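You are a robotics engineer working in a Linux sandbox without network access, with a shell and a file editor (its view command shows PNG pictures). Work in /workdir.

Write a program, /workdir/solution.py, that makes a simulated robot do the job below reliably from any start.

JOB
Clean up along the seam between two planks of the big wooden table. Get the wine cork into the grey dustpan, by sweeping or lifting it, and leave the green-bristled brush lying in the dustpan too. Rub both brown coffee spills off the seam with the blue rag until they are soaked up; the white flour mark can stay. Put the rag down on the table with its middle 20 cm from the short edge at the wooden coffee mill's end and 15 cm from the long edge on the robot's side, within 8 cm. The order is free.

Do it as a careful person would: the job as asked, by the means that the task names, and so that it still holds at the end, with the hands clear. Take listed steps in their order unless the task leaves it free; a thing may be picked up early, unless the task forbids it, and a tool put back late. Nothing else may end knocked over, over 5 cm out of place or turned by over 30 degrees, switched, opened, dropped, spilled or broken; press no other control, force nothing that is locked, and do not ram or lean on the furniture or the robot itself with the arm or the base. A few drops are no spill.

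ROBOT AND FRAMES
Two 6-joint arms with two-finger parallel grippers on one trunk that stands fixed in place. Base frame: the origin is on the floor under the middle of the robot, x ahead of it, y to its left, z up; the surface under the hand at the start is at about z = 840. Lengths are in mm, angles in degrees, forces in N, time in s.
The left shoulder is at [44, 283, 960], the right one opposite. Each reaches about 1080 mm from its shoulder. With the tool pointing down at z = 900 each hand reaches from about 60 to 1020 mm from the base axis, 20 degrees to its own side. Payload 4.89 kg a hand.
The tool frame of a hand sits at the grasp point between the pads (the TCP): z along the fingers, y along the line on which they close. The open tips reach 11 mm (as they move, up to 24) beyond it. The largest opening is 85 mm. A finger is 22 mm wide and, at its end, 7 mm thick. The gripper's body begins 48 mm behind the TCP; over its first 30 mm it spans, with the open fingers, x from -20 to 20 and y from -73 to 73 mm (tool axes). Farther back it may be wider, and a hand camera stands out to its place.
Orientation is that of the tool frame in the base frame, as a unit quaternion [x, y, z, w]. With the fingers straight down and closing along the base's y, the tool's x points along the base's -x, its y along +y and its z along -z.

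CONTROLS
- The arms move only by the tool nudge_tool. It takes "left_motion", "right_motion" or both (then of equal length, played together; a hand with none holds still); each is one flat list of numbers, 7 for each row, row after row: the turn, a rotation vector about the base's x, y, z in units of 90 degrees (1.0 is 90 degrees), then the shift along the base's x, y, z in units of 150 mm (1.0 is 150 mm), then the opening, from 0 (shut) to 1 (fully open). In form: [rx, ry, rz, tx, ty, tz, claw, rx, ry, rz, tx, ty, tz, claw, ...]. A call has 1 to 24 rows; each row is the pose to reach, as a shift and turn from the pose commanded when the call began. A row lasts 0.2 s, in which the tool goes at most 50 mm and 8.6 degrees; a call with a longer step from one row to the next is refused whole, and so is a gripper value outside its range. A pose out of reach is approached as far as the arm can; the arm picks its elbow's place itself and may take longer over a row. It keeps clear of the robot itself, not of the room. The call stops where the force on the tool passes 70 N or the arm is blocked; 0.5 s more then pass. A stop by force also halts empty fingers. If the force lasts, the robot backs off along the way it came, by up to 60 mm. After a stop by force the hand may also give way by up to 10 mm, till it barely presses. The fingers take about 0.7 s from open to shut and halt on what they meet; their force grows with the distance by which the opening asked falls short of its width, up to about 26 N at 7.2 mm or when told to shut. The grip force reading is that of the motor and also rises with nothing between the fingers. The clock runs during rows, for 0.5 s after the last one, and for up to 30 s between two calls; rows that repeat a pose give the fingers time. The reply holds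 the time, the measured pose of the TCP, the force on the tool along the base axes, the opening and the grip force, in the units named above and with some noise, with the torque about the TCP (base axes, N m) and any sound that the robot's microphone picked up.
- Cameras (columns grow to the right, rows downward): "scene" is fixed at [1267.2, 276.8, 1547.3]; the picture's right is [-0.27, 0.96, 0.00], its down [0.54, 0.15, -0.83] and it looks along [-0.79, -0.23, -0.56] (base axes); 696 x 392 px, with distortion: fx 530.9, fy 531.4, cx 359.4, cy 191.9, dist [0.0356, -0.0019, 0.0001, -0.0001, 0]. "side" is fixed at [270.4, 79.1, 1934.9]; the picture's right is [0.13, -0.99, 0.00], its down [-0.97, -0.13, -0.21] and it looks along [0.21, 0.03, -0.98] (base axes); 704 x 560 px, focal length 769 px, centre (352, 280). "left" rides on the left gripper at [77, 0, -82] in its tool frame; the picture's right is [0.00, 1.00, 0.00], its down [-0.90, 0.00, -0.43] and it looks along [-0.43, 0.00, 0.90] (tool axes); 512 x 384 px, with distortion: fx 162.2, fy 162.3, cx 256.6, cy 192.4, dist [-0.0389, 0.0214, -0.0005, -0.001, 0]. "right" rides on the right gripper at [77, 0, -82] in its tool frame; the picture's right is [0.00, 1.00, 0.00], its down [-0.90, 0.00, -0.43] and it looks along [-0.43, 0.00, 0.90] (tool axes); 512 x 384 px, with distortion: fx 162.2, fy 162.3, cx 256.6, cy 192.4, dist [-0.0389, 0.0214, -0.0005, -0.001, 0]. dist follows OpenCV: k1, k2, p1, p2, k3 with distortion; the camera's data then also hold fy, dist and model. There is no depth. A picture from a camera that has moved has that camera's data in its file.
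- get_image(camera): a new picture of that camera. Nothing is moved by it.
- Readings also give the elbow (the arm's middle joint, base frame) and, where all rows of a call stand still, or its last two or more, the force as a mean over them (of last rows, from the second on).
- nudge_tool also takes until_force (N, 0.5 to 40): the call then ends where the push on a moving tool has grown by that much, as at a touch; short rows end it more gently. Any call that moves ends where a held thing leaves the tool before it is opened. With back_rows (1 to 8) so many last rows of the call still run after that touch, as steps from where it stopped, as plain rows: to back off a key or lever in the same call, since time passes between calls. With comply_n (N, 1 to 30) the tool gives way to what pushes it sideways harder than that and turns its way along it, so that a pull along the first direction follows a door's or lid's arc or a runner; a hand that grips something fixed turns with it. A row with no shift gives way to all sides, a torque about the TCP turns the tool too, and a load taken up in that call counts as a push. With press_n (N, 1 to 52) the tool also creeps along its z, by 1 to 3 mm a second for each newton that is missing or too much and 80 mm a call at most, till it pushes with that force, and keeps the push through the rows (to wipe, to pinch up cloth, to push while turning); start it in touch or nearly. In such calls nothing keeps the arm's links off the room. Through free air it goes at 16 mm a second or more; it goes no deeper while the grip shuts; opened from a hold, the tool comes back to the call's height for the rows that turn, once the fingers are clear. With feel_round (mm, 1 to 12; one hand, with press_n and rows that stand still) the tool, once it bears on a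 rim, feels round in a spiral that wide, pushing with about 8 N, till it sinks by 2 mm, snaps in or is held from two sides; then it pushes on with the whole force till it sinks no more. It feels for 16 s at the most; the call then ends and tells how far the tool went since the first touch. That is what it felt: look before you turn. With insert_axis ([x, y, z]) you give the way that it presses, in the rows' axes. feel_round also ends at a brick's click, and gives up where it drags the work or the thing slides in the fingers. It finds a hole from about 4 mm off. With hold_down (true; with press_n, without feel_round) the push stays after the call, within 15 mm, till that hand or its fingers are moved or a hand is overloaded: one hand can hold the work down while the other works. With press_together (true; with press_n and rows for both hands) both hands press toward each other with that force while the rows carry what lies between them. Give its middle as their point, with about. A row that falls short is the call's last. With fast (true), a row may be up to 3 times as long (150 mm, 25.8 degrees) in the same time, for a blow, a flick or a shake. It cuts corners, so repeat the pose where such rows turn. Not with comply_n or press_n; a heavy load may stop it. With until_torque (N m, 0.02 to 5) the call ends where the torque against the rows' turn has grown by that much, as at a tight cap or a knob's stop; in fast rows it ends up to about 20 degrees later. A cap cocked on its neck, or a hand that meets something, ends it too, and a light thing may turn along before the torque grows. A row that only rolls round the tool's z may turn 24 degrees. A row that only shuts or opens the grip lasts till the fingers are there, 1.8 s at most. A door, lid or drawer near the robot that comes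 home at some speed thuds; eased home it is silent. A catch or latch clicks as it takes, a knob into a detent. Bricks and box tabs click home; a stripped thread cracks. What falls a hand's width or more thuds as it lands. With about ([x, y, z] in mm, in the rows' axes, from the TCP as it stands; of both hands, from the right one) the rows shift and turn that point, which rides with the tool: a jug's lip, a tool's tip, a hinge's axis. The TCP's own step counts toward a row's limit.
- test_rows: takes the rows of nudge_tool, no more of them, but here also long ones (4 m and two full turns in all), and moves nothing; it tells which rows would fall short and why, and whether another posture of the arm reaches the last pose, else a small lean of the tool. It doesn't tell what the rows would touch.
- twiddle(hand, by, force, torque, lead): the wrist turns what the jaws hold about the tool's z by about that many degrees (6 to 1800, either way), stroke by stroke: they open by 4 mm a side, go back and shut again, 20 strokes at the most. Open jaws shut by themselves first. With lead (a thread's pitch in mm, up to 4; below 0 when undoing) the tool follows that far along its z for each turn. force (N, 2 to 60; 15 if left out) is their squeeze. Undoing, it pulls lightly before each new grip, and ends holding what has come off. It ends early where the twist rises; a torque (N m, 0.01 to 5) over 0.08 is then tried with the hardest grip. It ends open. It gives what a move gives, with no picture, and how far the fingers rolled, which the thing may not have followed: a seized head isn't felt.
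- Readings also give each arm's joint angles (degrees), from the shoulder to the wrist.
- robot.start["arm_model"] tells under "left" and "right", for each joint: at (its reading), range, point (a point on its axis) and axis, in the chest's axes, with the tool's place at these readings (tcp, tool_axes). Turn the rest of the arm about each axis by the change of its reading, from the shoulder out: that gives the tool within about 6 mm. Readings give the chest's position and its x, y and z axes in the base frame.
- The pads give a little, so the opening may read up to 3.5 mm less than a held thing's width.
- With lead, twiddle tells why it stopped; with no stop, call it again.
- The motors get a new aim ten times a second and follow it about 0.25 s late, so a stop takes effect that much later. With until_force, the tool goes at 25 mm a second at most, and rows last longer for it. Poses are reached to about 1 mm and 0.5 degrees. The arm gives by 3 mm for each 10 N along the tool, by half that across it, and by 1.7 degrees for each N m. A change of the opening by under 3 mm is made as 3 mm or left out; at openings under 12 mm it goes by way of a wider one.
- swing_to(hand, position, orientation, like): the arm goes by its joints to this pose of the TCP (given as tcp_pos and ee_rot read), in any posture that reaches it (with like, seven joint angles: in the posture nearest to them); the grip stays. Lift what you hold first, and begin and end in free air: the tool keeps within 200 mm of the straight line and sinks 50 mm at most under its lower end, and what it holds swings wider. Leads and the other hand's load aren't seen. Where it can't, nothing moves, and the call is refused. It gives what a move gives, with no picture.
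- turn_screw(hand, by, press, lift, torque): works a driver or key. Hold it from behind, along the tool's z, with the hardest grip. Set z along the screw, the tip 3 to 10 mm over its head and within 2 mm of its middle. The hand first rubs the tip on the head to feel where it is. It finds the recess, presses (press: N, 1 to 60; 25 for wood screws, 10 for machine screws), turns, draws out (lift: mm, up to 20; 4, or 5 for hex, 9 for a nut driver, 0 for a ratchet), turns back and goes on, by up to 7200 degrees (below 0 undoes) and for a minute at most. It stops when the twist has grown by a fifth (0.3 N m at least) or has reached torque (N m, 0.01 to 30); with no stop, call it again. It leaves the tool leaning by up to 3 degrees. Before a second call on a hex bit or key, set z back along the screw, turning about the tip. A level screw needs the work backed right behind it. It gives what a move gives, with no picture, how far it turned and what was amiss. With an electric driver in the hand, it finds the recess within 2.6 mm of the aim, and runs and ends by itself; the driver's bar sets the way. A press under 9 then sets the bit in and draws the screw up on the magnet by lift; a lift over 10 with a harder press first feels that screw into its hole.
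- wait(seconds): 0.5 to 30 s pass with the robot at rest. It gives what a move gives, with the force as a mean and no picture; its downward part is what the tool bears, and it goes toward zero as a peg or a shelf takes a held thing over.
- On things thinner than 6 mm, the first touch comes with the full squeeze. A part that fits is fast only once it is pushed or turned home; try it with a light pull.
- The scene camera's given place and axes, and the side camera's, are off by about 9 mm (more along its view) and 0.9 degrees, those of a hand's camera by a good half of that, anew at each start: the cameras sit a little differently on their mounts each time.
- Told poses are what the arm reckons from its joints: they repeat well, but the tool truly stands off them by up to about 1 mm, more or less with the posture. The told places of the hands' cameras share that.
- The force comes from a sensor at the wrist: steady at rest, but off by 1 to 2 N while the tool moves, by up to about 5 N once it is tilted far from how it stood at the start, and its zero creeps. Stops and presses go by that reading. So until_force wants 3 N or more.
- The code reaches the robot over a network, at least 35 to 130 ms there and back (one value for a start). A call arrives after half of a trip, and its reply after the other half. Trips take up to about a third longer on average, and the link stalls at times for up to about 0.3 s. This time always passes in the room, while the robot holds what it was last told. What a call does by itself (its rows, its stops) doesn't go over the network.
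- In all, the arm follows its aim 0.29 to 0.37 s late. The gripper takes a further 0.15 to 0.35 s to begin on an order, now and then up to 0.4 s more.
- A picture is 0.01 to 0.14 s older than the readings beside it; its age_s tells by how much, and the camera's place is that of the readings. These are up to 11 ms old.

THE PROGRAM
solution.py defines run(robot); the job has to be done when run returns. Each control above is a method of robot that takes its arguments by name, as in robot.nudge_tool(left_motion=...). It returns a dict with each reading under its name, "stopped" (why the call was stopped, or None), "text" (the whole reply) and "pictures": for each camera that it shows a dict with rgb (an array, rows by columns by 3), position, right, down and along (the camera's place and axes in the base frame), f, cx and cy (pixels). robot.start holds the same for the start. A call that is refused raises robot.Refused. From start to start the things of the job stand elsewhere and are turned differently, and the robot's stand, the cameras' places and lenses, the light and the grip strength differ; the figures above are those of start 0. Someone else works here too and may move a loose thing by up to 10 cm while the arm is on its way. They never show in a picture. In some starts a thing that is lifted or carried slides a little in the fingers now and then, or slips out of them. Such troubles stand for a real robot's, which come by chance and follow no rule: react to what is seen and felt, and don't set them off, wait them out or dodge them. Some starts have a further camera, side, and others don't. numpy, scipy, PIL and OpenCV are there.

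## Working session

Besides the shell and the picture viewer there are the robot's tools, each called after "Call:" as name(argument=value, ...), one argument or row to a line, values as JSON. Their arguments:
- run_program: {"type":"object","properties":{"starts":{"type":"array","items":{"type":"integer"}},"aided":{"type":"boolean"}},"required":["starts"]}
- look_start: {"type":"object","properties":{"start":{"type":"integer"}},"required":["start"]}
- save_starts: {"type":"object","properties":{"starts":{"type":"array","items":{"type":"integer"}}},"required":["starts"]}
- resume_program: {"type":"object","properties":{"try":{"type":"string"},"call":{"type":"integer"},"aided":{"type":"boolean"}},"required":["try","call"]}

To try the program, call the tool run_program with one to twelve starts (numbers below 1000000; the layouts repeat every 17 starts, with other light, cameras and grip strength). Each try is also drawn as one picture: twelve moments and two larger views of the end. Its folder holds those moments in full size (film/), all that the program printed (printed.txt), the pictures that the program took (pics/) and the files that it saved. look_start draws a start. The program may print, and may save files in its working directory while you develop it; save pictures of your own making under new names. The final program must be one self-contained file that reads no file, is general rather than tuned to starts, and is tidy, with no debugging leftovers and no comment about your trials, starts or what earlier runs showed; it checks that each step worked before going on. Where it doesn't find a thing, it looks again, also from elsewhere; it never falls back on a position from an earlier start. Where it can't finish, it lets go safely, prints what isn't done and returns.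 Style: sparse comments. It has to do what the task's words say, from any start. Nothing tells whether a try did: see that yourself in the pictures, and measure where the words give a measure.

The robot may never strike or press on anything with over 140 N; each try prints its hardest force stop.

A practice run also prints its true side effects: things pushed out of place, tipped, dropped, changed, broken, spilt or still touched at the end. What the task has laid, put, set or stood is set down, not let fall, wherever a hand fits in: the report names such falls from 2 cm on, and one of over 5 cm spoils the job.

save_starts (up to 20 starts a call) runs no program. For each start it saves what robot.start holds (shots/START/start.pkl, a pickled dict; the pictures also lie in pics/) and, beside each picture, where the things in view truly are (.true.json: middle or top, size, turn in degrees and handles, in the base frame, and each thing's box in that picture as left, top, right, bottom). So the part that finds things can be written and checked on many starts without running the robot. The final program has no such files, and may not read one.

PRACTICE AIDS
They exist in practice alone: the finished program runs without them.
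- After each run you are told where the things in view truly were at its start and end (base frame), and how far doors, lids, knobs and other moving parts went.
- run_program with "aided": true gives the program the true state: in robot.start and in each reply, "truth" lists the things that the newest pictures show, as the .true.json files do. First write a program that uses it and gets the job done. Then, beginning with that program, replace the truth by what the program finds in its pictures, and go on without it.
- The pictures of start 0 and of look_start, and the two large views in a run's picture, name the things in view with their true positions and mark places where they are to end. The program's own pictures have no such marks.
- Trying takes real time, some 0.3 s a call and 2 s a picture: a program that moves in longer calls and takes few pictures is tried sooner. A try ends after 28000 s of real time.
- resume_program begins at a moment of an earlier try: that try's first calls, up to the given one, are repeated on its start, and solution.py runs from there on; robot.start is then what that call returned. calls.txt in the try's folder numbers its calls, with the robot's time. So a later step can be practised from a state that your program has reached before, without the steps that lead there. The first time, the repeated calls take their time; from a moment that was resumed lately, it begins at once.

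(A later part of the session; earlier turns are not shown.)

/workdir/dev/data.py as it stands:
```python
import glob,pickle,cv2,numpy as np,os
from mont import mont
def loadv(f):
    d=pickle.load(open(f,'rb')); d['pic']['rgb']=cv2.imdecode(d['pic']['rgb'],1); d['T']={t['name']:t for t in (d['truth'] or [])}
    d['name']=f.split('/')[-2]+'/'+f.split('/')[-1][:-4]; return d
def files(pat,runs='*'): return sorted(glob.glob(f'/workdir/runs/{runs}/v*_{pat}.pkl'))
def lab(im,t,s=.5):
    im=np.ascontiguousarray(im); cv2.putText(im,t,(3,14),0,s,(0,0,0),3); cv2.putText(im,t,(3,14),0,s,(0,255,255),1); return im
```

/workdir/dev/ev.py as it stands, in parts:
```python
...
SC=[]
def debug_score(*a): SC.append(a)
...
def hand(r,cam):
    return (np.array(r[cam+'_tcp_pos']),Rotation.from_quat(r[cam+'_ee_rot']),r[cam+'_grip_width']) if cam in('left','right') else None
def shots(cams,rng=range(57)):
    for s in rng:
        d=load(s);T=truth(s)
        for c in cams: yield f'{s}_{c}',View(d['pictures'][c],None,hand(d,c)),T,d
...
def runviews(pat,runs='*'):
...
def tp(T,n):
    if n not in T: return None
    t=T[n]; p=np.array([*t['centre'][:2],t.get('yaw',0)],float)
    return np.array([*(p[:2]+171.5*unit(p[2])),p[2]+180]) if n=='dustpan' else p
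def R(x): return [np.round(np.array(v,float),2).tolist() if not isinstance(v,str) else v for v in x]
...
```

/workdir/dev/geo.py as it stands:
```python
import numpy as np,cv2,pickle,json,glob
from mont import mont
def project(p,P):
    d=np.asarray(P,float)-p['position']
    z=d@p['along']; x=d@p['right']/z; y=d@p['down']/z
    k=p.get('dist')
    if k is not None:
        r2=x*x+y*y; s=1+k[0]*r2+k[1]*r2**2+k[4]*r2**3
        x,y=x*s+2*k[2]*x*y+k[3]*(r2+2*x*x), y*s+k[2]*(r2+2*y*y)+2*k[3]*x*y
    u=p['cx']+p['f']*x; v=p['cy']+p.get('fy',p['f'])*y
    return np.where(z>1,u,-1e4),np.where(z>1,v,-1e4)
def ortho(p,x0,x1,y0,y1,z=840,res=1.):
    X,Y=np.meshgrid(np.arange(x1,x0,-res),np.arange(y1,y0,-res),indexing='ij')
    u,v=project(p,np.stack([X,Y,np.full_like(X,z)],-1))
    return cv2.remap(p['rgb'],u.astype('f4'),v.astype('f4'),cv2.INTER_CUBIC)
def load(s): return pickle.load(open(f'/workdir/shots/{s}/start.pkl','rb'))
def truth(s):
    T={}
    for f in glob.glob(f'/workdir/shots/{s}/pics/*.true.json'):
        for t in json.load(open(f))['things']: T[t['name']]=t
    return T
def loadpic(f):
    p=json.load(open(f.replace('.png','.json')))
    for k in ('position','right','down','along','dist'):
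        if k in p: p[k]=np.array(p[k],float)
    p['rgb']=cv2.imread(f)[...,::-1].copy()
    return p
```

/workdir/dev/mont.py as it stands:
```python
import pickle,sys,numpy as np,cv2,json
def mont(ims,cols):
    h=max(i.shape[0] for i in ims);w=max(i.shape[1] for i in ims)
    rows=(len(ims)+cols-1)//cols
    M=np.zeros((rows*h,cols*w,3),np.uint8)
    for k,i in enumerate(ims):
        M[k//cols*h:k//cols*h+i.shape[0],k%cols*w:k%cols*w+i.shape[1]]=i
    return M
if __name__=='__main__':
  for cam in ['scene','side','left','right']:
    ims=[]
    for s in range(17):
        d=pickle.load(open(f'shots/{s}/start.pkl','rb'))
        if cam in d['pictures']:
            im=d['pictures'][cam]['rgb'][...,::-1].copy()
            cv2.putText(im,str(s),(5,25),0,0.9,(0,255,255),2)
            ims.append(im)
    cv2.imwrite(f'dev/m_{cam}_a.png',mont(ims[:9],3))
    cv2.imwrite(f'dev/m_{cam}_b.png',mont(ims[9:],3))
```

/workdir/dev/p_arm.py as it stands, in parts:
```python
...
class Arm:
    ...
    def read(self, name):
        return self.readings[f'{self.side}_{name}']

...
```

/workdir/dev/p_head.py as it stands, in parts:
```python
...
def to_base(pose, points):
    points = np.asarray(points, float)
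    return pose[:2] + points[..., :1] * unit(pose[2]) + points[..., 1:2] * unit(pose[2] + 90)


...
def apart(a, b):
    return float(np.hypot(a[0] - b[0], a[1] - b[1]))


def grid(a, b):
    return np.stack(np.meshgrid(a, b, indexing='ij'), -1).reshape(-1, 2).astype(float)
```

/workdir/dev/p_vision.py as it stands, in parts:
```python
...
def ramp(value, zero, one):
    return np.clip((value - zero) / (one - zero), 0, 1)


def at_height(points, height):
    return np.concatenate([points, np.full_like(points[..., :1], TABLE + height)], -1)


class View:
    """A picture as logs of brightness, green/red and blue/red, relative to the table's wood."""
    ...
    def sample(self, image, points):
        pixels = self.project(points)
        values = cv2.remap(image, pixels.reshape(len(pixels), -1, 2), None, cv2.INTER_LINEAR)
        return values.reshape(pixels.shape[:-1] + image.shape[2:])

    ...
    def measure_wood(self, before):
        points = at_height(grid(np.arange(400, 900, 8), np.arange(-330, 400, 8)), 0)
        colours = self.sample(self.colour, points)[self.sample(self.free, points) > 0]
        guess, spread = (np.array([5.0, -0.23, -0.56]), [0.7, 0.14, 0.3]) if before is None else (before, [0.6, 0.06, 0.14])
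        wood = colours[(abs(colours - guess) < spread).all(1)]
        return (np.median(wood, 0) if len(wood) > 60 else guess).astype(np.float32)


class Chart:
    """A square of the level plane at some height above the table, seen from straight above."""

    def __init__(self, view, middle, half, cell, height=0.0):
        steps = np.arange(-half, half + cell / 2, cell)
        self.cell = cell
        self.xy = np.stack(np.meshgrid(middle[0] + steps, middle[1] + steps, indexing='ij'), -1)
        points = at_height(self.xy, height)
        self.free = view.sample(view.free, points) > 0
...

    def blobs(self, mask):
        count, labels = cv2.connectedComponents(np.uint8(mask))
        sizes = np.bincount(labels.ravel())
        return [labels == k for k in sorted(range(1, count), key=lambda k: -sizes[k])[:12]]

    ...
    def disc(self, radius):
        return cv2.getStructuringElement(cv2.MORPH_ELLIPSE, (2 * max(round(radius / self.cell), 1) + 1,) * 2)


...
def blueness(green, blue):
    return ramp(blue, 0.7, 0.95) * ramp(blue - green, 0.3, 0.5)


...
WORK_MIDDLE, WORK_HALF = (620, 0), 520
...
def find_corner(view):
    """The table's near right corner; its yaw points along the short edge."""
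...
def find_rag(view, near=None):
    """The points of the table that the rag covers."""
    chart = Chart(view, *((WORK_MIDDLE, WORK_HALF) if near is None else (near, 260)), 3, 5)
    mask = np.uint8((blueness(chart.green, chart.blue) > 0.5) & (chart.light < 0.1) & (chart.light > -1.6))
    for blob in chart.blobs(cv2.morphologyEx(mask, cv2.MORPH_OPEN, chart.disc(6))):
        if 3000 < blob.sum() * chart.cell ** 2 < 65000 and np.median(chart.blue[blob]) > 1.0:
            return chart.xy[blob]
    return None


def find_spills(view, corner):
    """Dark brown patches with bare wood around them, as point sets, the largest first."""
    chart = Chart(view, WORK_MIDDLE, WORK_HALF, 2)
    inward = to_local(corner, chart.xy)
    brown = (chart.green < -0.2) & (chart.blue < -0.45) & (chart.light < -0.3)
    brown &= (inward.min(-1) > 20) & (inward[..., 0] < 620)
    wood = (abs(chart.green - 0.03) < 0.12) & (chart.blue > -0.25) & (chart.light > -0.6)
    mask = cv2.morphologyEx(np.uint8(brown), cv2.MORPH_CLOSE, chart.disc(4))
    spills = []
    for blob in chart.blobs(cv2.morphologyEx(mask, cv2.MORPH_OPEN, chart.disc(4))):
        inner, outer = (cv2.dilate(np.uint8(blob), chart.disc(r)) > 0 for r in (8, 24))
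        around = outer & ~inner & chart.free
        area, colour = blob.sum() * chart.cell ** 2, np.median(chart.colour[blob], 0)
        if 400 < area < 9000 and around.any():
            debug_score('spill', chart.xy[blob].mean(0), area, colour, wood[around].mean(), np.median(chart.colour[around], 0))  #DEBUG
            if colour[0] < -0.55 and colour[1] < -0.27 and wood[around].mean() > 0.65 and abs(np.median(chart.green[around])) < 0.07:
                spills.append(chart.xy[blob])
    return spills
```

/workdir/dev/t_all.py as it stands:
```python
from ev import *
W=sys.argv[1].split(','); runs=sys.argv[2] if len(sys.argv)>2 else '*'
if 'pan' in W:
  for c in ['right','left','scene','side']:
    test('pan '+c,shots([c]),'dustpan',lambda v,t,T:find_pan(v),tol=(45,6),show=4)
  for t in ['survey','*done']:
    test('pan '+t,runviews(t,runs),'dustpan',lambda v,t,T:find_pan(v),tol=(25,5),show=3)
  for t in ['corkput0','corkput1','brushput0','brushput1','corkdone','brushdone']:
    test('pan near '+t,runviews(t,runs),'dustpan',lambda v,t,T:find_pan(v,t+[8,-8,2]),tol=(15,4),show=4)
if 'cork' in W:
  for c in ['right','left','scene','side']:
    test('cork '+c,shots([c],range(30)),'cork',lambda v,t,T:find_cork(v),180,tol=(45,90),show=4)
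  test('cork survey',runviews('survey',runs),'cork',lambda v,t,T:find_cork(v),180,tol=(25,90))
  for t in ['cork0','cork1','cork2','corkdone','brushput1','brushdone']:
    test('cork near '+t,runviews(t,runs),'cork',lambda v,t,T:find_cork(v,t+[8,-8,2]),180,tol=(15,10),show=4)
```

```bash
cd /workdir/dev; cat > t2.py <<'E'
from ev import *
import itertools
OFF={s:np.array(truth(s)['preparing table']['top'][:2])-[830,680] for s in range(17)}
def off(nm):
    s=int(nm.split('/')[0].split('start')[1]) if '/' in nm else int(nm.split('_')[0]); return OFF[s%17]
if __name__=='__main__':
  W=sys.argv[1]
  sets=[(c,lambda c=c:shots([c])) for c in ['right','left','scene','side']]+[('survey',lambda:runviews('survey'))]
  for title,it in sets:
    E=[];bad=[];t0=time.time();n=0
    for nm,v,T,d in it():
        o=off(nm); SC.clear(); n+=1
        if W=='corner':
            p=find_corner(v); t=np.array([*(o+[380,-380]),0])
            e=None if p is None else (apart(to_base(p,[150,200]),to_base(t,[150,200])),abs(p[2]),SC[-1][1])
            if e is None or e[0]>30: bad.append((nm,e and R(e),R(SC[-1][1:])))
            else: E.append(e)
        if W=='rag':
            p=find_rag(v); t=tp(T,'blue rag')
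            if t is None: continue
            e=None if p is None else (apart(p.mean(0),t),len(p)*9)
            if e is None or e[0]>40: bad.append((nm,e and R(e)))
            else: E.append(e)
        if W=='spill':
            if '/' in nm and 'v001' not in nm and tp(T,'blue rag') is not None and apart(tp(T,'blue rag'),o+[530,-180])<60: want=[]
            else: want=[o+[680,-85],o+[680,140]]
            ps=[p.mean(0) for p in find_spills(v,np.array([*(o+[380,-380]),0]))]
            es=[min([apart(p,w) for p in ps],default=999) for w in want]
            if len(ps)!=len(want) or max(es,default=0)>50: bad.append((nm,len(want),R(es),[R(s[1:]) for s in SC if len(ps)<len(want) or min([apart(s[1],w) for w in want],default=99)>50 and any(apart(s[1],p)<1 for p in ps)][:2]))
            elif es: E.append(es)
    E=np.array(E)
    print(W,title,len(E),'bad',len(bad),f'{(time.time()-t0)/n:.2f}s',*( (np.round(E.min(0),2),np.round(np.median(E,0),2),np.round(E.max(0),2)) if len(E) else ()))
    for b in bad[:5]: print('   ',*b)
E
python t2.py corner; python t2.py rag; python t2.py spill
```

```text
Traceback (most recent call last):
  File "/workdir/dev/t2.py", line 3, in <module>
    OFF={s:np.array(truth(s)['preparing table']['top'][:2])-[830,680] for s in range(17)}
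                    ~~~~~~~~^^^^^^^^^^^^^^^^^^^
KeyError: 'preparing table'
Traceback (most recent call last):
  File "/workdir/dev/t2.py", line 3, in <module>
    OFF={s:np.array(truth(s)['preparing table']['top'][:2])-[830,680] for s in range(17)}
                    ~~~~~~~~^^^^^^^^^^^^^^^^^^^
KeyError: 'preparing table'
Traceback (most recent call last):
  File "/workdir/dev/t2.py", line 3, in <module>
    OFF={s:np.array(truth(s)['preparing table']['top'][:2])-[830,680] for s in range(17)}
                    ~~~~~~~~^^^^^^^^^^^^^^^^^^^
KeyError: 'preparing table'
```

```bash
cd /workdir/dev; python -c "
from geo import *
for s in range(17):
  T=truth(s); print(s,T.get('preparing table',{}).get('top'),np.array(T['blue rag']['centre'][:2])-[767,-258],T['dustpan']['centre'],T['dustpan']['yaw'],T['cork']['centre'][:2],T['pastry brush']['centre'][:2],T['pastry brush']['yaw'])
"; sed -i "s/np.array(truth(s)\['preparing table'\]\['top'\]\[:2\])-\[830,680\]/np.array(truth(s)['blue rag']['centre'][:2])-[767,-258]/" t2.py; python t2.py corner; python t2.py rag; python t2.py spill
```

```text
0 [830.0, 680.0, 840.0] [0. 0.] [500.0, 308.0, 872.0] -90.0 [596.0, 2.0] [499.0, -146.0] -139.0
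1 [830.0, 680.0, 840.0] [0. 0.] [500.0, 308.0, 872.0] -90.0 [646.0, 7.0] [426.0, -160.0] 67.0
2 [780.0, 730.0, 840.0] [-50.  50.] [450.0, 358.0, 872.0] -90.0 [537.0, 63.0] [490.0, -124.0] -175.0
3 [830.0, 730.0, 840.0] [ 0. 50.] [500.0, 358.0, 872.0] -90.0 [543.0, 18.0] [463.0, -219.0] -40.0
4 [830.0, 680.0, 840.0] [0. 0.] [500.0, 308.0, 872.0] -90.0 [546.0, 56.0] [443.0, -75.0] 127.0
5 None [-50.   0.] [450.0, 308.0, 872.0] -90.0 [546.0, 39.0] [408.0, -84.0] 5.0
6 [830.0, 730.0, 840.0] [ 0. 50.] [500.0, 358.0, 872.0] -90.0 [582.0, 7.0] [554.0, -146.0] 104.0
7 [780.0, 730.0, 840.0] [-50.  50.] [450.0, 358.0, 872.0] -90.0 [536.0, 73.0] [385.0, -122.0] 66.0
8 [830.0, 730.0, 840.0] [ 0. 50.] [500.0, 358.0, 872.0] -90.0 [587.0, -44.0] [508.0, -188.0] -174.0
9 [780.0, 630.0, 840.0] [-50. -50.] [474.0, 270.0, 872.0] -117.0 [494.0, 13.0] [450.0, -198.0] -89.0
10 [830.0, 680.0, 840.0] [0. 0.] [500.0, 308.0, 872.0] -90.0 [517.0, -46.0] [472.0, -228.0] -150.0
11 [880.0, 730.0, 840.0] [50. 50.] [550.0, 358.0, 872.0] -90.0 [663.0, -100.0] [590.0, -239.0] -8.0
12 None [0. 0.] [500.0, 308.0, 872.0] -90.0 [548.0, -25.0] [422.0, -189.0] -100.0
13 [830.0, 680.0, 840.0] [0. 0.] [500.0, 308.0, 872.0] -90.0 [519.0, -25.0] [468.0, -135.0] -26.0
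14 [830.0, 680.0, 840.0] [0. 0.] [500.0, 308.0, 872.0] -90.0 [516.0, -54.0] [507.0, -170.0] -148.0
15 [880.0, 730.0, 840.0] [50. 50.] [550.0, 358.0, 872.0] -90.0 [602.0, -28.0] [501.0, -239.0] -82.0
16 [830.0, 680.0, 840.0] [0. 0.] [500.0, 308.0, 872.0] -90.0 [516.0, 63.0] [460.0, -153.0] -175.0
corner right 57 bad 0 0.18s [0.   0.   0.67] [5.  0.  0.8] [15.    2.    0.93]
corner left 39 bad 18 0.18s [0.   0.   0.43] [11.18  0.    0.69] [25.5   2.    0.85]
    3_left [31.62, 0.0, 0.71] [0.71]
    4_left [525.16, 2.0, 0.42] [0.42]
    5_left None [0.27]
    7_left None [0.28]
    9_left [31.92, 6.0, 0.36] [0.36]
corner scene 41 bad 16 0.19s [3.13 0.   0.42] [15.81  0.    0.72] [29.15  2.    0.86]
    0_scene [32.02, 0.0, 0.69] [0.69]
    2_scene [60.21, 0.0, 0.6] [0.6]
    8_scene [30.41, 0.0, 0.53] [0.53]
    9_scene [32.02, 0.0, 0.69] [0.69]
    10_scene [34.74, 2.0, 0.48] [0.48]
corner side 55 bad 2 0.20s [0.   0.   0.53] [10.    0.    0.77] [29.15  0.    0.93]
    13_side [55.0, 0.0, 0.57] [0.57]
    47_side [75.17, 0.0, 0.56] [0.56]
corner survey 32 bad 1 0.21s [0.   0.   0.38] [7.07 0.   0.53] [25.    4.    0.77]
    005_start15/v001_survey [67.96, 4.0, 0.46] [0.46]
rag right 57 bad 0 0.02s [2.6000e-01 2.7747e+04] [9.1100e+00 3.5217e+04] [2.5360e+01 3.7485e+04]
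rag left 42 bad 15 0.02s [1.920e+00 2.304e+04] [1.3510e+01 3.3345e+04] [3.1750e+01 3.8079e+04]
    4_left None
    5_left None
    12_left [47.34, 14634.0]
    15_left [40.4, 24084.0]
    19_left None
rag scene 54 bad 3 0.03s [2.7600e+00 3.0186e+04] [1.56200e+01 3.61665e+04] [3.5600e+01 3.9924e+04]
    26_scene [44.51, 31023.0]
    28_scene [46.79, 33543.0]
    55_scene [46.73, 40149.0]
rag side 55 bad 2 0.03s [7.8000e-01 2.2653e+04] [9.5900e+00 3.7602e+04] [3.4660e+01 3.9735e+04]
    14_side [40.7, 20088.0]
    43_side [48.03, 25767.0]
rag survey 30 bad 3 0.06s [2.800e-01 6.156e+03] [1.32500e+01 2.89305e+04] [3.582e+01 3.645e+04]
    004_start11/v001_survey [40.72, 20178.0]
    005_start11/v001_survey [45.08, 19224.0]
    005_start15/v001_survey [48.46, 22158.0]
spill right 35 bad 22 0.08s [1.78 3.63] [8.34 9.01] [17.1  22.79]
    0_right 2 [6.11, 7.15] [[[815.81, 499.97], 1668.0, [-0.87, -0.3, -0.71], 0.97, [0.01, 0.0, 0.01]]]
    11_right 2 [221.92, 7.83] [[[833.34, 302.49], 1852.0, [-1.48, -0.38, -0.68], 0.15, [-0.74, -0.11, -0.19]], [[722.85, 186.8], 1680.0, [-0.89, -0.47, -1.12], 1.0, [0.1, 0.02, 0.04]]]
    12_right 2 [6.6, 9.65] [[[817.02, 324.08], 1904.0, [-0.66, -0.34, -0.57], 0.69, [-0.06, -0.02, -0.05]], [[806.28, 513.21], 796.0, [-0.56, -0.5, -1.29], 0.83, [0.03, -0.07, -0.13]]]
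    13_right 2 [3.58, 8.5] [[[814.39, 514.16], 680.0, [-0.64, -0.54, -1.31], 0.93, [0.08, -0.03, -0.03]]]
    15_right 2 [237.2, 12.29] [[[728.45, 202.19], 1732.0, [-0.91, -0.46, -1.03], 1.0, [0.06, 0.02, 0.05]]]
spill left 40 bad 17 0.08s [1.57 0.5 ] [8.51 5.63] [25.49 17.12]
    4_left 2 [999.0, 999.0] [[[808.12, 227.99], 4820.0, [-0.73, -0.37, -0.67], 0.03, [-0.12, -0.13, -0.27]], [[683.93, -80.56], 2372.0, [-1.03, -0.76, -1.76], 0.07, [0.12, -0.12, -0.31]]]
    10_left 2 [9.67, 2.77] [[[883.58, 310.89], 4912.0, [-0.88, -0.37, -0.56], 0.66, [-0.09, 0.01, 0.1]]]
    11_left 2 [226.38, 5.1] [[[931.21, 367.39], 4816.0, [-0.84, -0.37, -0.57], 0.59, [-0.24, -0.03, 0.04]], [[725.08, 191.33], 1364.0, [-0.77, -0.39, -0.95], 1.0, [0.13, 0.03, 0.1]]]
    12_left 2 [222.55, 10.46] [[[926.85, 309.99], 2884.0, [-0.9, -0.36, -0.56], 0.47, [-0.4, -0.1, -0.09]], [[690.11, 137.32], 1300.0, [-0.81, -0.39, -0.92], 0.99, [0.12, 0.04, 0.11]]]
    14_left 2 [5.9, 4.55] [[[878.6, 310.22], 5144.0, [-0.88, -0.35, -0.58], 0.68, [-0.09, 0.01, 0.09]]]
spill scene 50 bad 7 0.07s [3.52 3.1 ] [14.24 13.35] [41.48 32.52]
    9_scene 2 [24.2, 17.9] [[[927.41, 49.02], 512.0, [-0.89, -0.29, -0.75], 0.85, [-0.1, 0.06, -0.02]]]
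    19_scene 2 [16.12, 22.02] [[[905.87, 115.74], 432.0, [-0.76, -0.27, -0.67], 0.87, [-0.06, 0.06, -0.0]]]
    21_scene 2 [24.59, 201.92] [[[963.9, 101.03], 536.0, [-0.7, -0.31, -0.67], 0.7, [0.0, 0.06, 0.01]]]
    35_scene 2 [14.12, 21.03] [[[959.11, 66.89], 424.0, [-0.74, -0.3, -0.7], 0.92, [-0.05, 0.06, -0.02]]]
    37_scene 2 [19.94, 19.57] [[[961.6, 144.41], 564.0, [-0.72, -0.29, -0.7], 0.87, [-0.02, 0.05, -0.03]]]
spill side 51 bad 6 0.08s [2.3  0.78] [8.72 7.33] [27.75 22.08]
    6_side 2 [11.11, 3.69] [[[795.49, 283.56], 2844.0, [-1.38, -0.3, -0.56], 0.69, [-0.21, 0.02, 0.09]]]
    21_side 2 [999.0, 999.0] [[[805.0, 236.82], 2344.0, [-0.76, -0.31, -0.48], 0.52, [-0.3, -0.07, -0.04]], [[688.06, -74.29], 2272.0, [-1.01, -0.58, -1.22], 0.99, [0.05, 0.08, 0.09]]]
    43_side 2 [21.01, 17.06] [[[742.35, 495.22], 656.0, [-0.57, -0.55, -1.36], 0.73, [-0.02, -0.06, -0.1]]]
    44_side 2 [6.19, 5.78] [[[793.16, 515.88], 408.0, [-0.56, -0.51, -1.48], 0.8, [0.01, -0.06, -0.1]]]
    52_side 2 [14.22, 13.53] [[[802.97, 511.53], 596.0, [-0.62, -0.53, -1.41], 0.81, [-0.01, -0.05, -0.09]]]
spill survey 18 bad 9 0.10s [0.96 1.66] [6.23 6.49] [14.3  15.34]
    004_start11/v001_survey 2 [6.32, 3.91] [[[871.41, 390.15], 2180.0, [-0.68, -0.32, -0.52], 0.7, [-0.02, -0.02, -0.01]]]
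    005_start1/v001_survey 2 [7.94, 7.64] [[[814.61, 327.27], 2436.0, [-0.8, -0.35, -0.63], 0.68, [-0.08, -0.0, 0.02]], [[799.46, 513.26], 760.0, [-0.55, -0.49, -1.19], 0.93, [-0.01, -0.06, -0.05]]]
    005_start1/v016_survey 2 [5.18, 0.41] [[[861.07, 346.6], 6300.0, [-0.81, -0.37, -0.61], 0.66, [-0.0, -0.01, 0.02]]]
    005_start1/v024_survey 0 [] [[[839.83, 502.71], 416.0, [-0.89, -0.28, -0.72], 0.87, [-0.01, -0.03, -0.03]]]
    005_start11/v001_survey 2 [6.26, 4.4] [[[872.37, 390.25], 2336.0, [-0.7, -0.32, -0.52], 0.7, [-0.01, -0.02, -0.01]]]
```

```bash
cd /workdir/dev; cat > c7.py <<'E'
from ev import *
ims=[]
for s,c in [(4,'left'),(5,'left'),(19,'left'),(11,'right'),(12,'left'),(21,'side')]:
    d=load(s); v=View(d['pictures'][c],None,hand(d,c)); print(s,c,v.wood)
    ims.append(lab(cv2.resize(d['pictures'][c]['rgb'][...,::-1],(512,384)),f'{s} {c}'))
cv2.imwrite('o.png',mont(ims,3))
W=np.array([v.wood for nm,v,T,d in shots(['left','right','scene','side'])]); print(np.percentile(W,[0,1,5,50,95,99,100],axis=0))
E
python c7.py
```

```text
4 left [ 5.019129   -0.27020866 -0.51867205]
5 left [ 5.119198   -0.20073989 -0.5105195 ]
19 left [ 5.0126286  -0.23555072 -0.56185734]
11 right [ 5.057777   -0.20678137 -0.48199248]
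12 left [ 4.9253707  -0.23048986 -0.5594132 ]
21 side [ 5.3509517  -0.17298986 -0.47648963]
[[ 4.85008335 -0.32075185 -0.7342934 ]
 [ 4.88299812 -0.2937427  -0.69968729]
 [ 4.90692856 -0.27494279 -0.64177425]
 [ 5.04299426 -0.21550436 -0.52812931]
 [ 5.18198767 -0.1658731  -0.42523666]
 [ 5.23242654 -0.15009427 -0.40276212]
 [ 5.35715961 -0.13190722 -0.38907713]]
```

View /workdir/dev/o.png

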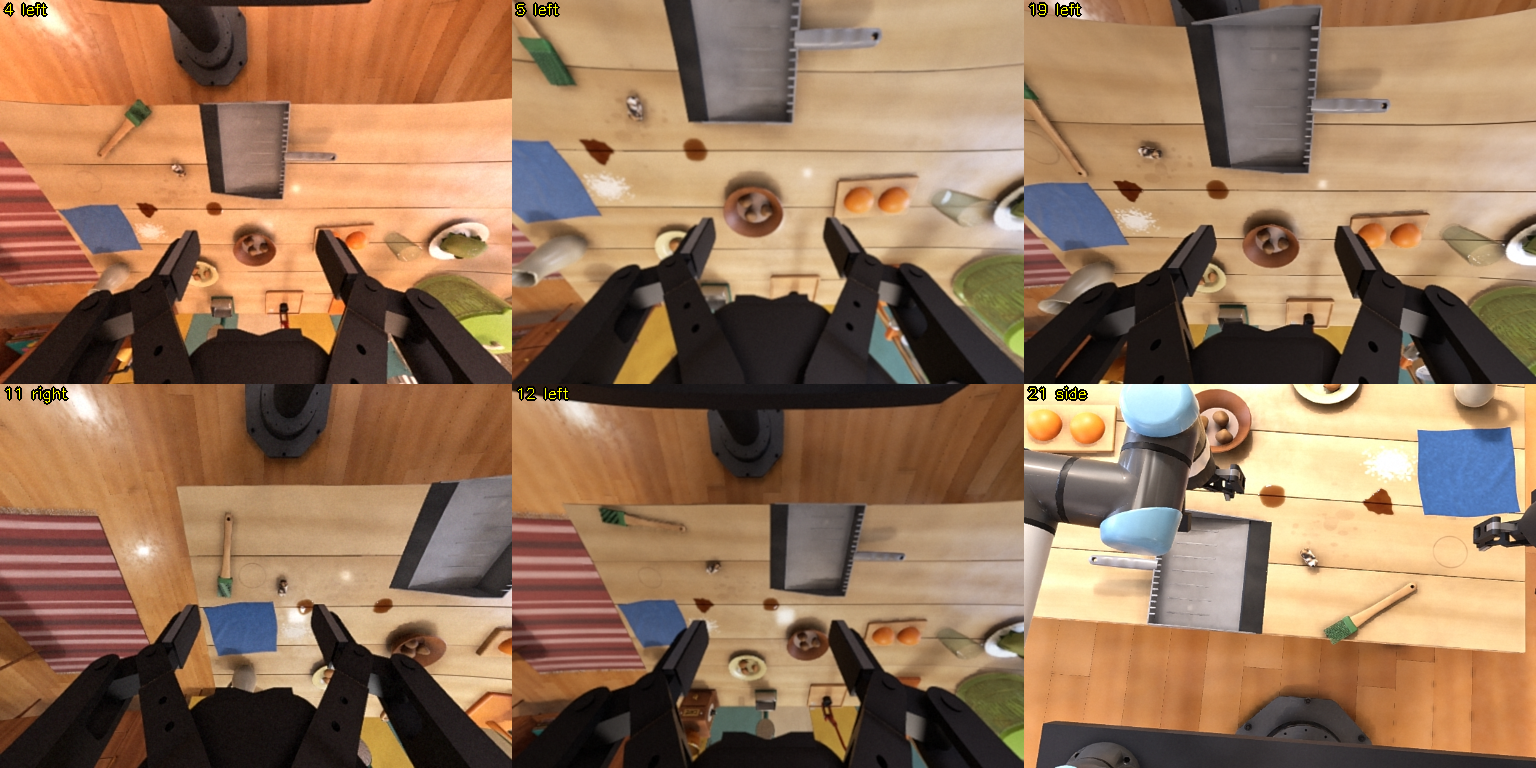

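```bash
cd /workdir/dev; python - <<'E'
s=open('p_vision.py').read()
a=s.index("        guess, spread = (np.array([5.0"); b=s.index('class Chart:')
s=s[:a]+'''        if before is None:
            warm = colours[(colours[:, 0] > 4.3) & (colours[:, 1] < -0.05) & (colours[:, 2] < -0.27)]
            before = np.median(warm, 0) if len(warm) > 60 else np.array([5.0, -0.22, -0.53])
        wood = colours[(abs(colours - before) < [0.6, 0.07, 0.16]).all(1)]
        return (np.median(wood, 0) if len(wood) > 60 else before).astype(np.float32)


'''+s[b:]
open('p_vision.py','w').write(s)
E
cat > c8.py <<'E'
from t2 import *
W=[];RG=[];SP=[];NG=[]
for nm,v,T,d in itertools.chain(shots(['left','right','scene','side']),runviews('survey')):
    W.append(v.wood); o=off(nm)
    t=tp(T,'blue rag')
    if t is not None:
        P=at_height(to_base(np.array([*t[:2],0]),grid(range(-30,31,10),range(-30,31,10))),2)
        f=v.sample(v.free,P)>0
        if f.mean()>.5: RG.append(np.median(v.sample(v.colour,P)[f],0))
    chart = Chart(v, WORK_MIDDLE, WORK_HALF, 2)
    brown = (chart.green < -0.2) & (chart.blue < -0.45) & (chart.light < -0.3)
    inward=chart.xy-(o+[380,-380])
    brown &= (inward.min(-1) > 20) & (inward[..., 0] < 620)
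    wood = (abs(chart.green - 0.05) < 0.15) & (chart.blue > -0.25) & (chart.light > -0.45)
    mask = cv2.morphologyEx(np.uint8(brown), cv2.MORPH_CLOSE, chart.disc(4))
    for blob in chart.blobs(cv2.morphologyEx(mask, cv2.MORPH_OPEN, chart.disc(4))):
        inner, outer = (cv2.dilate(np.uint8(blob), chart.disc(r)) > 0 for r in (8, 24))
        ring=outer&~inner; around=ring&chart.free
        if blob.sum()*4<300 or not around.any(): continue
        c=chart.xy[blob].mean(0); col=np.median(chart.colour[blob],0)
        row=[blob.sum()*4,*col,col[2]/col[1],col[0]/col[1],wood[around].mean(),around.sum()/ring.sum(),*np.median(chart.colour[around],0)]
        (SP if min(apart(c,o+[680,-85]),apart(c,o+[680,140]))<45 else NG).append((nm,c-o,row))
np.set_printoptions(suppress=True,linewidth=200)
Q=[0,1,5,50,95,99,100]
print(np.round(np.percentile(W,Q,axis=0),2).T); print('rag');print(np.round(np.percentile(RG,Q,axis=0),2).T)
names='area L p q q/p L/p wood free rL rp rq'.split()
A=np.array([r[2] for r in SP]);B=np.array([r[2] for r in NG]);print(len(A),len(B))
for i,n in enumerate(names): print(n.ljust(5),np.round(np.percentile(A[:,i],Q),2),np.round(np.percentile(B[:,i],Q),2))
import pickle;pickle.dump((SP,NG),open('sp.pkl','wb'))
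E
python c8.py
```

```text
[[ 4.85  4.88  4.9   5.05  5.17  5.23  5.36]
 [-0.4  -0.3  -0.28 -0.21 -0.16 -0.15 -0.12]
 [-0.83 -0.71 -0.64 -0.52 -0.42 -0.4  -0.37]]
rag
[[-0.96 -0.87 -0.57 -0.49 -0.28 -0.25 -0.24]
 [ 0.35  0.38  0.39  0.55  0.64  0.66  0.67]
 [ 0.92  0.98  1.01  1.25  1.41  1.44  1.46]]
497 762
area  [ 368.    628.96 1252.   1864.   2336.   2400.16 2436.  ] [ 300.    304.    324.   1008.   6538.   8367.76 9896.  ]
L     [-1.26 -1.24 -1.2  -0.93 -0.79 -0.76 -0.63] [-1.78 -1.7  -1.61 -0.86 -0.49 -0.44 -0.34]
p     [-0.69 -0.68 -0.66 -0.46 -0.38 -0.36 -0.32] [-0.56 -0.52 -0.47 -0.34 -0.24 -0.22 -0.22]
q     [-1.53 -1.49 -1.43 -1.09 -0.87 -0.79 -0.59] [-1.48 -1.37 -1.19 -0.59 -0.5  -0.48 -0.45]
q/p   [1.79 1.9  2.05 2.26 2.49 2.57 2.64] [1.31 1.41 1.52 1.74 2.56 2.77 2.93]
L/p   [1.69 1.75 1.79 1.98 2.19 2.28 2.34] [0.85 0.99 1.19 2.6  4.89 6.47 7.41]
wood  [0.65 0.91 0.99 1.   1.   1.   1.  ] [0.   0.   0.04 0.44 0.95 0.99 1.  ]
free  [0.58 0.65 0.78 1.   1.   1.   1.  ] [0.46 0.56 0.63 1.   1.   1.   1.  ]
rL    [-0.03 -0.01  0.01  0.06  0.11  0.13  0.17] [-2.05 -0.85 -0.79 -0.4   0.13  0.24  0.3 ]
rp    [-0.02 -0.01  0.    0.02  0.04  0.05  0.1 ] [-0.32 -0.27 -0.23 -0.08  0.11  0.14  0.35]
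rq    [-0.06 -0.05 -0.01  0.03  0.09  0.13  0.14] [-0.4  -0.35 -0.3  -0.08  0.14  0.25  0.77]
```

```bash
cd /workdir/dev; python - <<'E'
s=open('p_vision.py').read()
s=s.replace("return ramp(blue, 0.7, 0.95) * ramp(blue - green, 0.3, 0.5)","return ramp(blue, 0.62, 0.82) * ramp(green, 0.22, 0.32) * ramp(blue - green, 0.3, 0.45)")
s=s.replace("np.median(chart.blue[blob]) > 1.0","np.median(chart.blue[blob]) > 0.85")
a=s.index("def find_spills")
s=s[:a]+'''def find_spills(view):
    """Coffee-coloured patches with bare wood around them, each as the points that it covers."""
    chart = Chart(view, WORK_MIDDLE, WORK_HALF, 2)
    brown = np.uint8((chart.green < -0.2) & (chart.blue < -0.45) & (chart.light < -0.3))
    wood = (abs(chart.green - 0.05) < 0.15) & (chart.blue > -0.25) & (chart.light > -0.45)
    brown = cv2.morphologyEx(cv2.morphologyEx(brown, cv2.MORPH_CLOSE, chart.disc(4)), cv2.MORPH_OPEN, chart.disc(4))
    spills = []
    for blob in chart.blobs(brown, 30):
        light, green, blue = np.median(chart.colour[blob], 0)
        if 400 < blob.sum() * chart.cell ** 2 < 9000 and green < -0.31 and 1.8 < blue / green < 2.8 and 1.5 < light / green < 2.5:
            inner, outer = (cv2.dilate(np.uint8(blob), chart.disc(r)) > 0 for r in (8, 24))
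            around = outer & ~inner
            debug_score('spill', chart.xy[blob].mean(0), blob.sum() * 4, light, green, blue, (wood & chart.free)[around].mean())  #DEBUG
            if (wood & chart.free)[around].mean() > 0.6 and np.median(chart.light[around]) > -0.2:
                spills.append(chart.xy[blob])
    return spills
'''
s=s.replace("def blobs(self, mask):","def blobs(self, mask, most=12):").replace("-sizes[k])[:12]]","-sizes[k])[:most]]")
open('p_vision.py','w').write(s)
E
sed -i "s/find_spills(v,np.array(\[\*(o+\[380,-380\]),0\]))/find_spills(v)/" t2.py
python t2.py spill; python t2.py rag; python t2.py corner | grep corner; python t_all.py pan,cork | grep -v "^  "
```

```text
spill right 50 bad 7 0.05s [1.85 2.21] [6.86 9.02] [20.04 22.67]
    11_right 2 [221.92, 7.83] [[[722.85, 186.8], 1680.0, -0.89, -0.46, -1.12, 1.0]]
    15_right 2 [237.2, 12.29] [[[728.45, 202.19], 1732.0, -0.92, -0.47, -1.04, 1.0]]
    35_right 2 [1.33, 225.44] [[[678.75, -85.44], 1680.0, -0.97, -0.51, -1.04, 1.0], [[673.7, 148.28], 484.0, -0.81, -0.41, -0.89, 0.59]]
    40_right 2 [227.87, 4.39] [[[676.65, 192.85], 1556.0, -0.95, -0.46, -1.11, 1.0]]
    42_right 2 [240.12, 16.0] [[[685.4, 205.05], 1676.0, -0.92, -0.46, -1.04, 1.0]]
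spill left 50 bad 7 0.05s [1.57 0.55] [8.13 5.44] [25.49 17.06]
    11_left 2 [226.32, 4.98] [[[725.19, 191.27], 1356.0, -0.77, -0.39, -0.95, 1.0]]
    12_left 2 [222.61, 10.37] [[[690.03, 137.38], 1292.0, -0.81, -0.39, -0.92, 1.0]]
    28_left 2 [220.75, 4.53] [[[731.56, 185.75], 1656.0, -0.76, -0.43, -1.03, 1.0], [[724.15, -44.89], 632.0, -0.86, -0.43, -1.08, 0.58]]
    32_left 2 [220.2, 5.19] [[[728.06, 185.19], 1412.0, -0.8, -0.39, -0.94, 1.0]]
    45_left 2 [226.57, 9.06] [[[721.05, 191.39], 1256.0, -0.79, -0.4, -0.94, 1.0]]
spill scene 55 bad 2 0.05s [3.52 3.11] [14.17 14.54] [41.48 32.52]
    7_scene 2 [241.95, 17.18] [[[627.09, 206.94], 1812.0, -0.89, -0.42, -0.89, 1.0]]
    21_scene 2 [24.59, 24.19] [[[964.01, 100.81], 552.0, -0.71, -0.32, -0.67, 0.86]]
spill side 57 bad 0 0.06s [2.3  0.79] [9.3 7.4] [27.75 22.08]
spill survey 25 bad 0 0.07s [0.96 0.41] [6.21 6.63] [14.3  16.99]
rag right 57 bad 0 0.02s [5.1000e-01 2.7999e+04] [8.8700e+00 3.5541e+04] [2.541e+01 3.789e+04]
rag left 51 bad 6 0.02s [1.740e+00 2.313e+04] [1.3300e+01 3.3561e+04] [3.1790e+01 3.8412e+04]
    12_left [47.63, 14787.0]
    15_left [40.51, 24201.0]
    32_left [40.56, 21960.0]
    45_left [43.33, 19818.0]
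    46_left [42.19, 20889.0]
rag scene 54 bad 3 0.02s [2.7900e+00 3.0249e+04] [1.56400e+01 3.63465e+04] [3.5520e+01 4.0086e+04]
    26_scene [44.71, 31176.0]
    28_scene [46.9, 33615.0]
    55_scene [46.78, 40518.0]
rag side 56 bad 1 0.02s [8.200e-01 2.268e+04] [9.7100e+00 3.7692e+04] [3.4870e+01 3.9933e+04]
    14_side [40.63, 20223.0]
rag survey 30 bad 3 0.05s [3.400e-01 6.183e+03] [1.3280e+01 2.9115e+04] [3.5690e+01 3.6513e+04]
    004_start11/v001_survey [40.65, 20250.0]
    005_start11/v001_survey [45.12, 19278.0]
    005_start15/v001_survey [48.26, 22491.0]
corner right 57 bad 0 0.19s [0.   0.   0.67] [5.  0.  0.8] [15.    2.    0.93]
corner left 40 bad 17 0.19s [0.   0.   0.43] [11.18  0.    0.68] [25.5   2.    0.85]
corner scene 41 bad 16 0.19s [3.13 0.   0.42] [15.81  0.    0.73] [29.15  2.    0.86]
corner side 55 bad 2 0.20s [0.   0.   0.53] [10.    0.    0.77] [29.15  0.    0.93]
corner survey 32 bad 1 0.22s [0.   0.   0.38] [7.07 0.   0.54] [25.    4.    0.77]
pan right ok 50 bad 7 0.29s err [9.  0.4] [24.9  1.1] score [0.66 0.62] [0.99 0.99]
pan left ok 57 bad 0 0.31s err [5.4 0.4] [13.7  1.1] score [0.68 0.79] [1.07 1.  ]
pan scene ok 57 bad 0 0.30s err [17.   0.4] [35.5  1.9] score [0.91 0.7 ] [1.08 1.  ]
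pan side ok 49 bad 8 0.28s err [6.9 0.4] [26.2  1.1] score [0.79 0.72] [1.1 1. ]
pan survey ok 33 bad 0 0.31s err [5.5 0.4] [16.3  1.1] score [0.72 0.8 ] [1.02 1.  ]
pan *done ok 23 bad 7 0.28s err [7.3 0.4] [15.3  1.5] score [0.61 0.64] [0.99 0.92]
pan near corkput0 ok 6 bad 5 0.02s err [3.2 0.4] [8.1 0.8] score [0.56 0.91] [0.57 1.  ]
pan near corkput1 ok 10 bad 1 0.03s err [7.7 1.1] [14.3  3.2] score [0.27 0.63] [0.44 0.98]
pan near brushput0 ok 11 bad 0 0.03s err [3.8 0.2] [11.7  1. ] score [0.33 0.89] [0.57 0.99]
pan near brushput1 ok 11 bad 0 0.03s err [7.2 1. ] [14.  2.] score [0.47 0.64] [0.66 0.93]
pan near corkdone ok 11 bad 0 0.03s err [6.4 0.5] [11.1  0.8] score [0.55 0.72] [0.99 0.9 ]
pan near brushdone ok 11 bad 0 0.02s err [7.3 0.5] [14.  2.] score [0.8  0.64] [0.92 0.91]
cork right ok 30 bad 0 0.13s err [7.6 4.9] [14.5 16.7] score [0.57] [0.9]
cork left ok 30 bad 0 0.17s err [7.4 3.9] [14.  19.1] score [0.71] [0.96]
cork scene ok 30 bad 0 0.16s err [15.4  3.6] [42.9 12. ] score [0.57] [0.98]
cork side ok 30 bad 0 0.18s err [6.  1.9] [24.6 14.1] score [0.72] [0.93]
cork survey ok 31 bad 2 0.18s err [7.1 2.8] [24.1 17.4] score [0.52] [0.89]
cork near cork0 ok 11 bad 0 0.03s err [5.6 1.4] [11.8  6.9] score [0.82] [0.93]
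cork near cork1 ok 11 bad 0 0.03s err [6.  1.2] [11.   6.2] score [0.63] [0.77]
cork near cork2 ok 6 bad 5 0.03s err [8.6 1.8] [10.7  7.1] score [0.52] [0.7]
cork near corkdone ok 11 bad 0 0.03s err [4.9 3.1] [12.1  8.5] score [0.7] [0.86]
cork near brushput1 ok 7 bad 4 0.04s err [7.7 2.8] [11.2  3.8] score [0.51] [0.84]
cork near brushdone ok 11 bad 0 0.04s err [5.7 1.4] [10.   5.9] score [0.59] [0.9]
```

```bash
cd /workdir/dev; ls ../runs/003_start0/pics | grep png | tr '\n' ' '; cat > c9.py <<'E'
from t2 import *
A=[];B=[]
cm=lambda a,k: cv2.applyColorMap(np.uint8(np.clip(a*k+128,0,255)),cv2.COLORMAP_JET)[::-1,::-1]
for nm,v,T,d in list(runviews('residue','005*')):
    c=np.array(d['readings']['right_tcp_pos'][:2])-[40,-95]
    chart=Chart(v,c,90,1.25)
    tone=chart.blue-.25*chart.light
    A.append(lab(v.sample(d['pic']['rgb'],at_height(chart.xy,0))[::-1,::-1,::-1],nm[9:-8])); B.append(cm(tone-np.median(tone[chart.free]),600))
cv2.imwrite('o.png',mont(A[:8]+B[:8]+A[8:16]+B[8:16],8))
E
python c9.py
```

```text
053_right.png 062_right.png 071_right.png 080_right.png 087_right.png 096_right.png 104_right.png 113_right.png 
```

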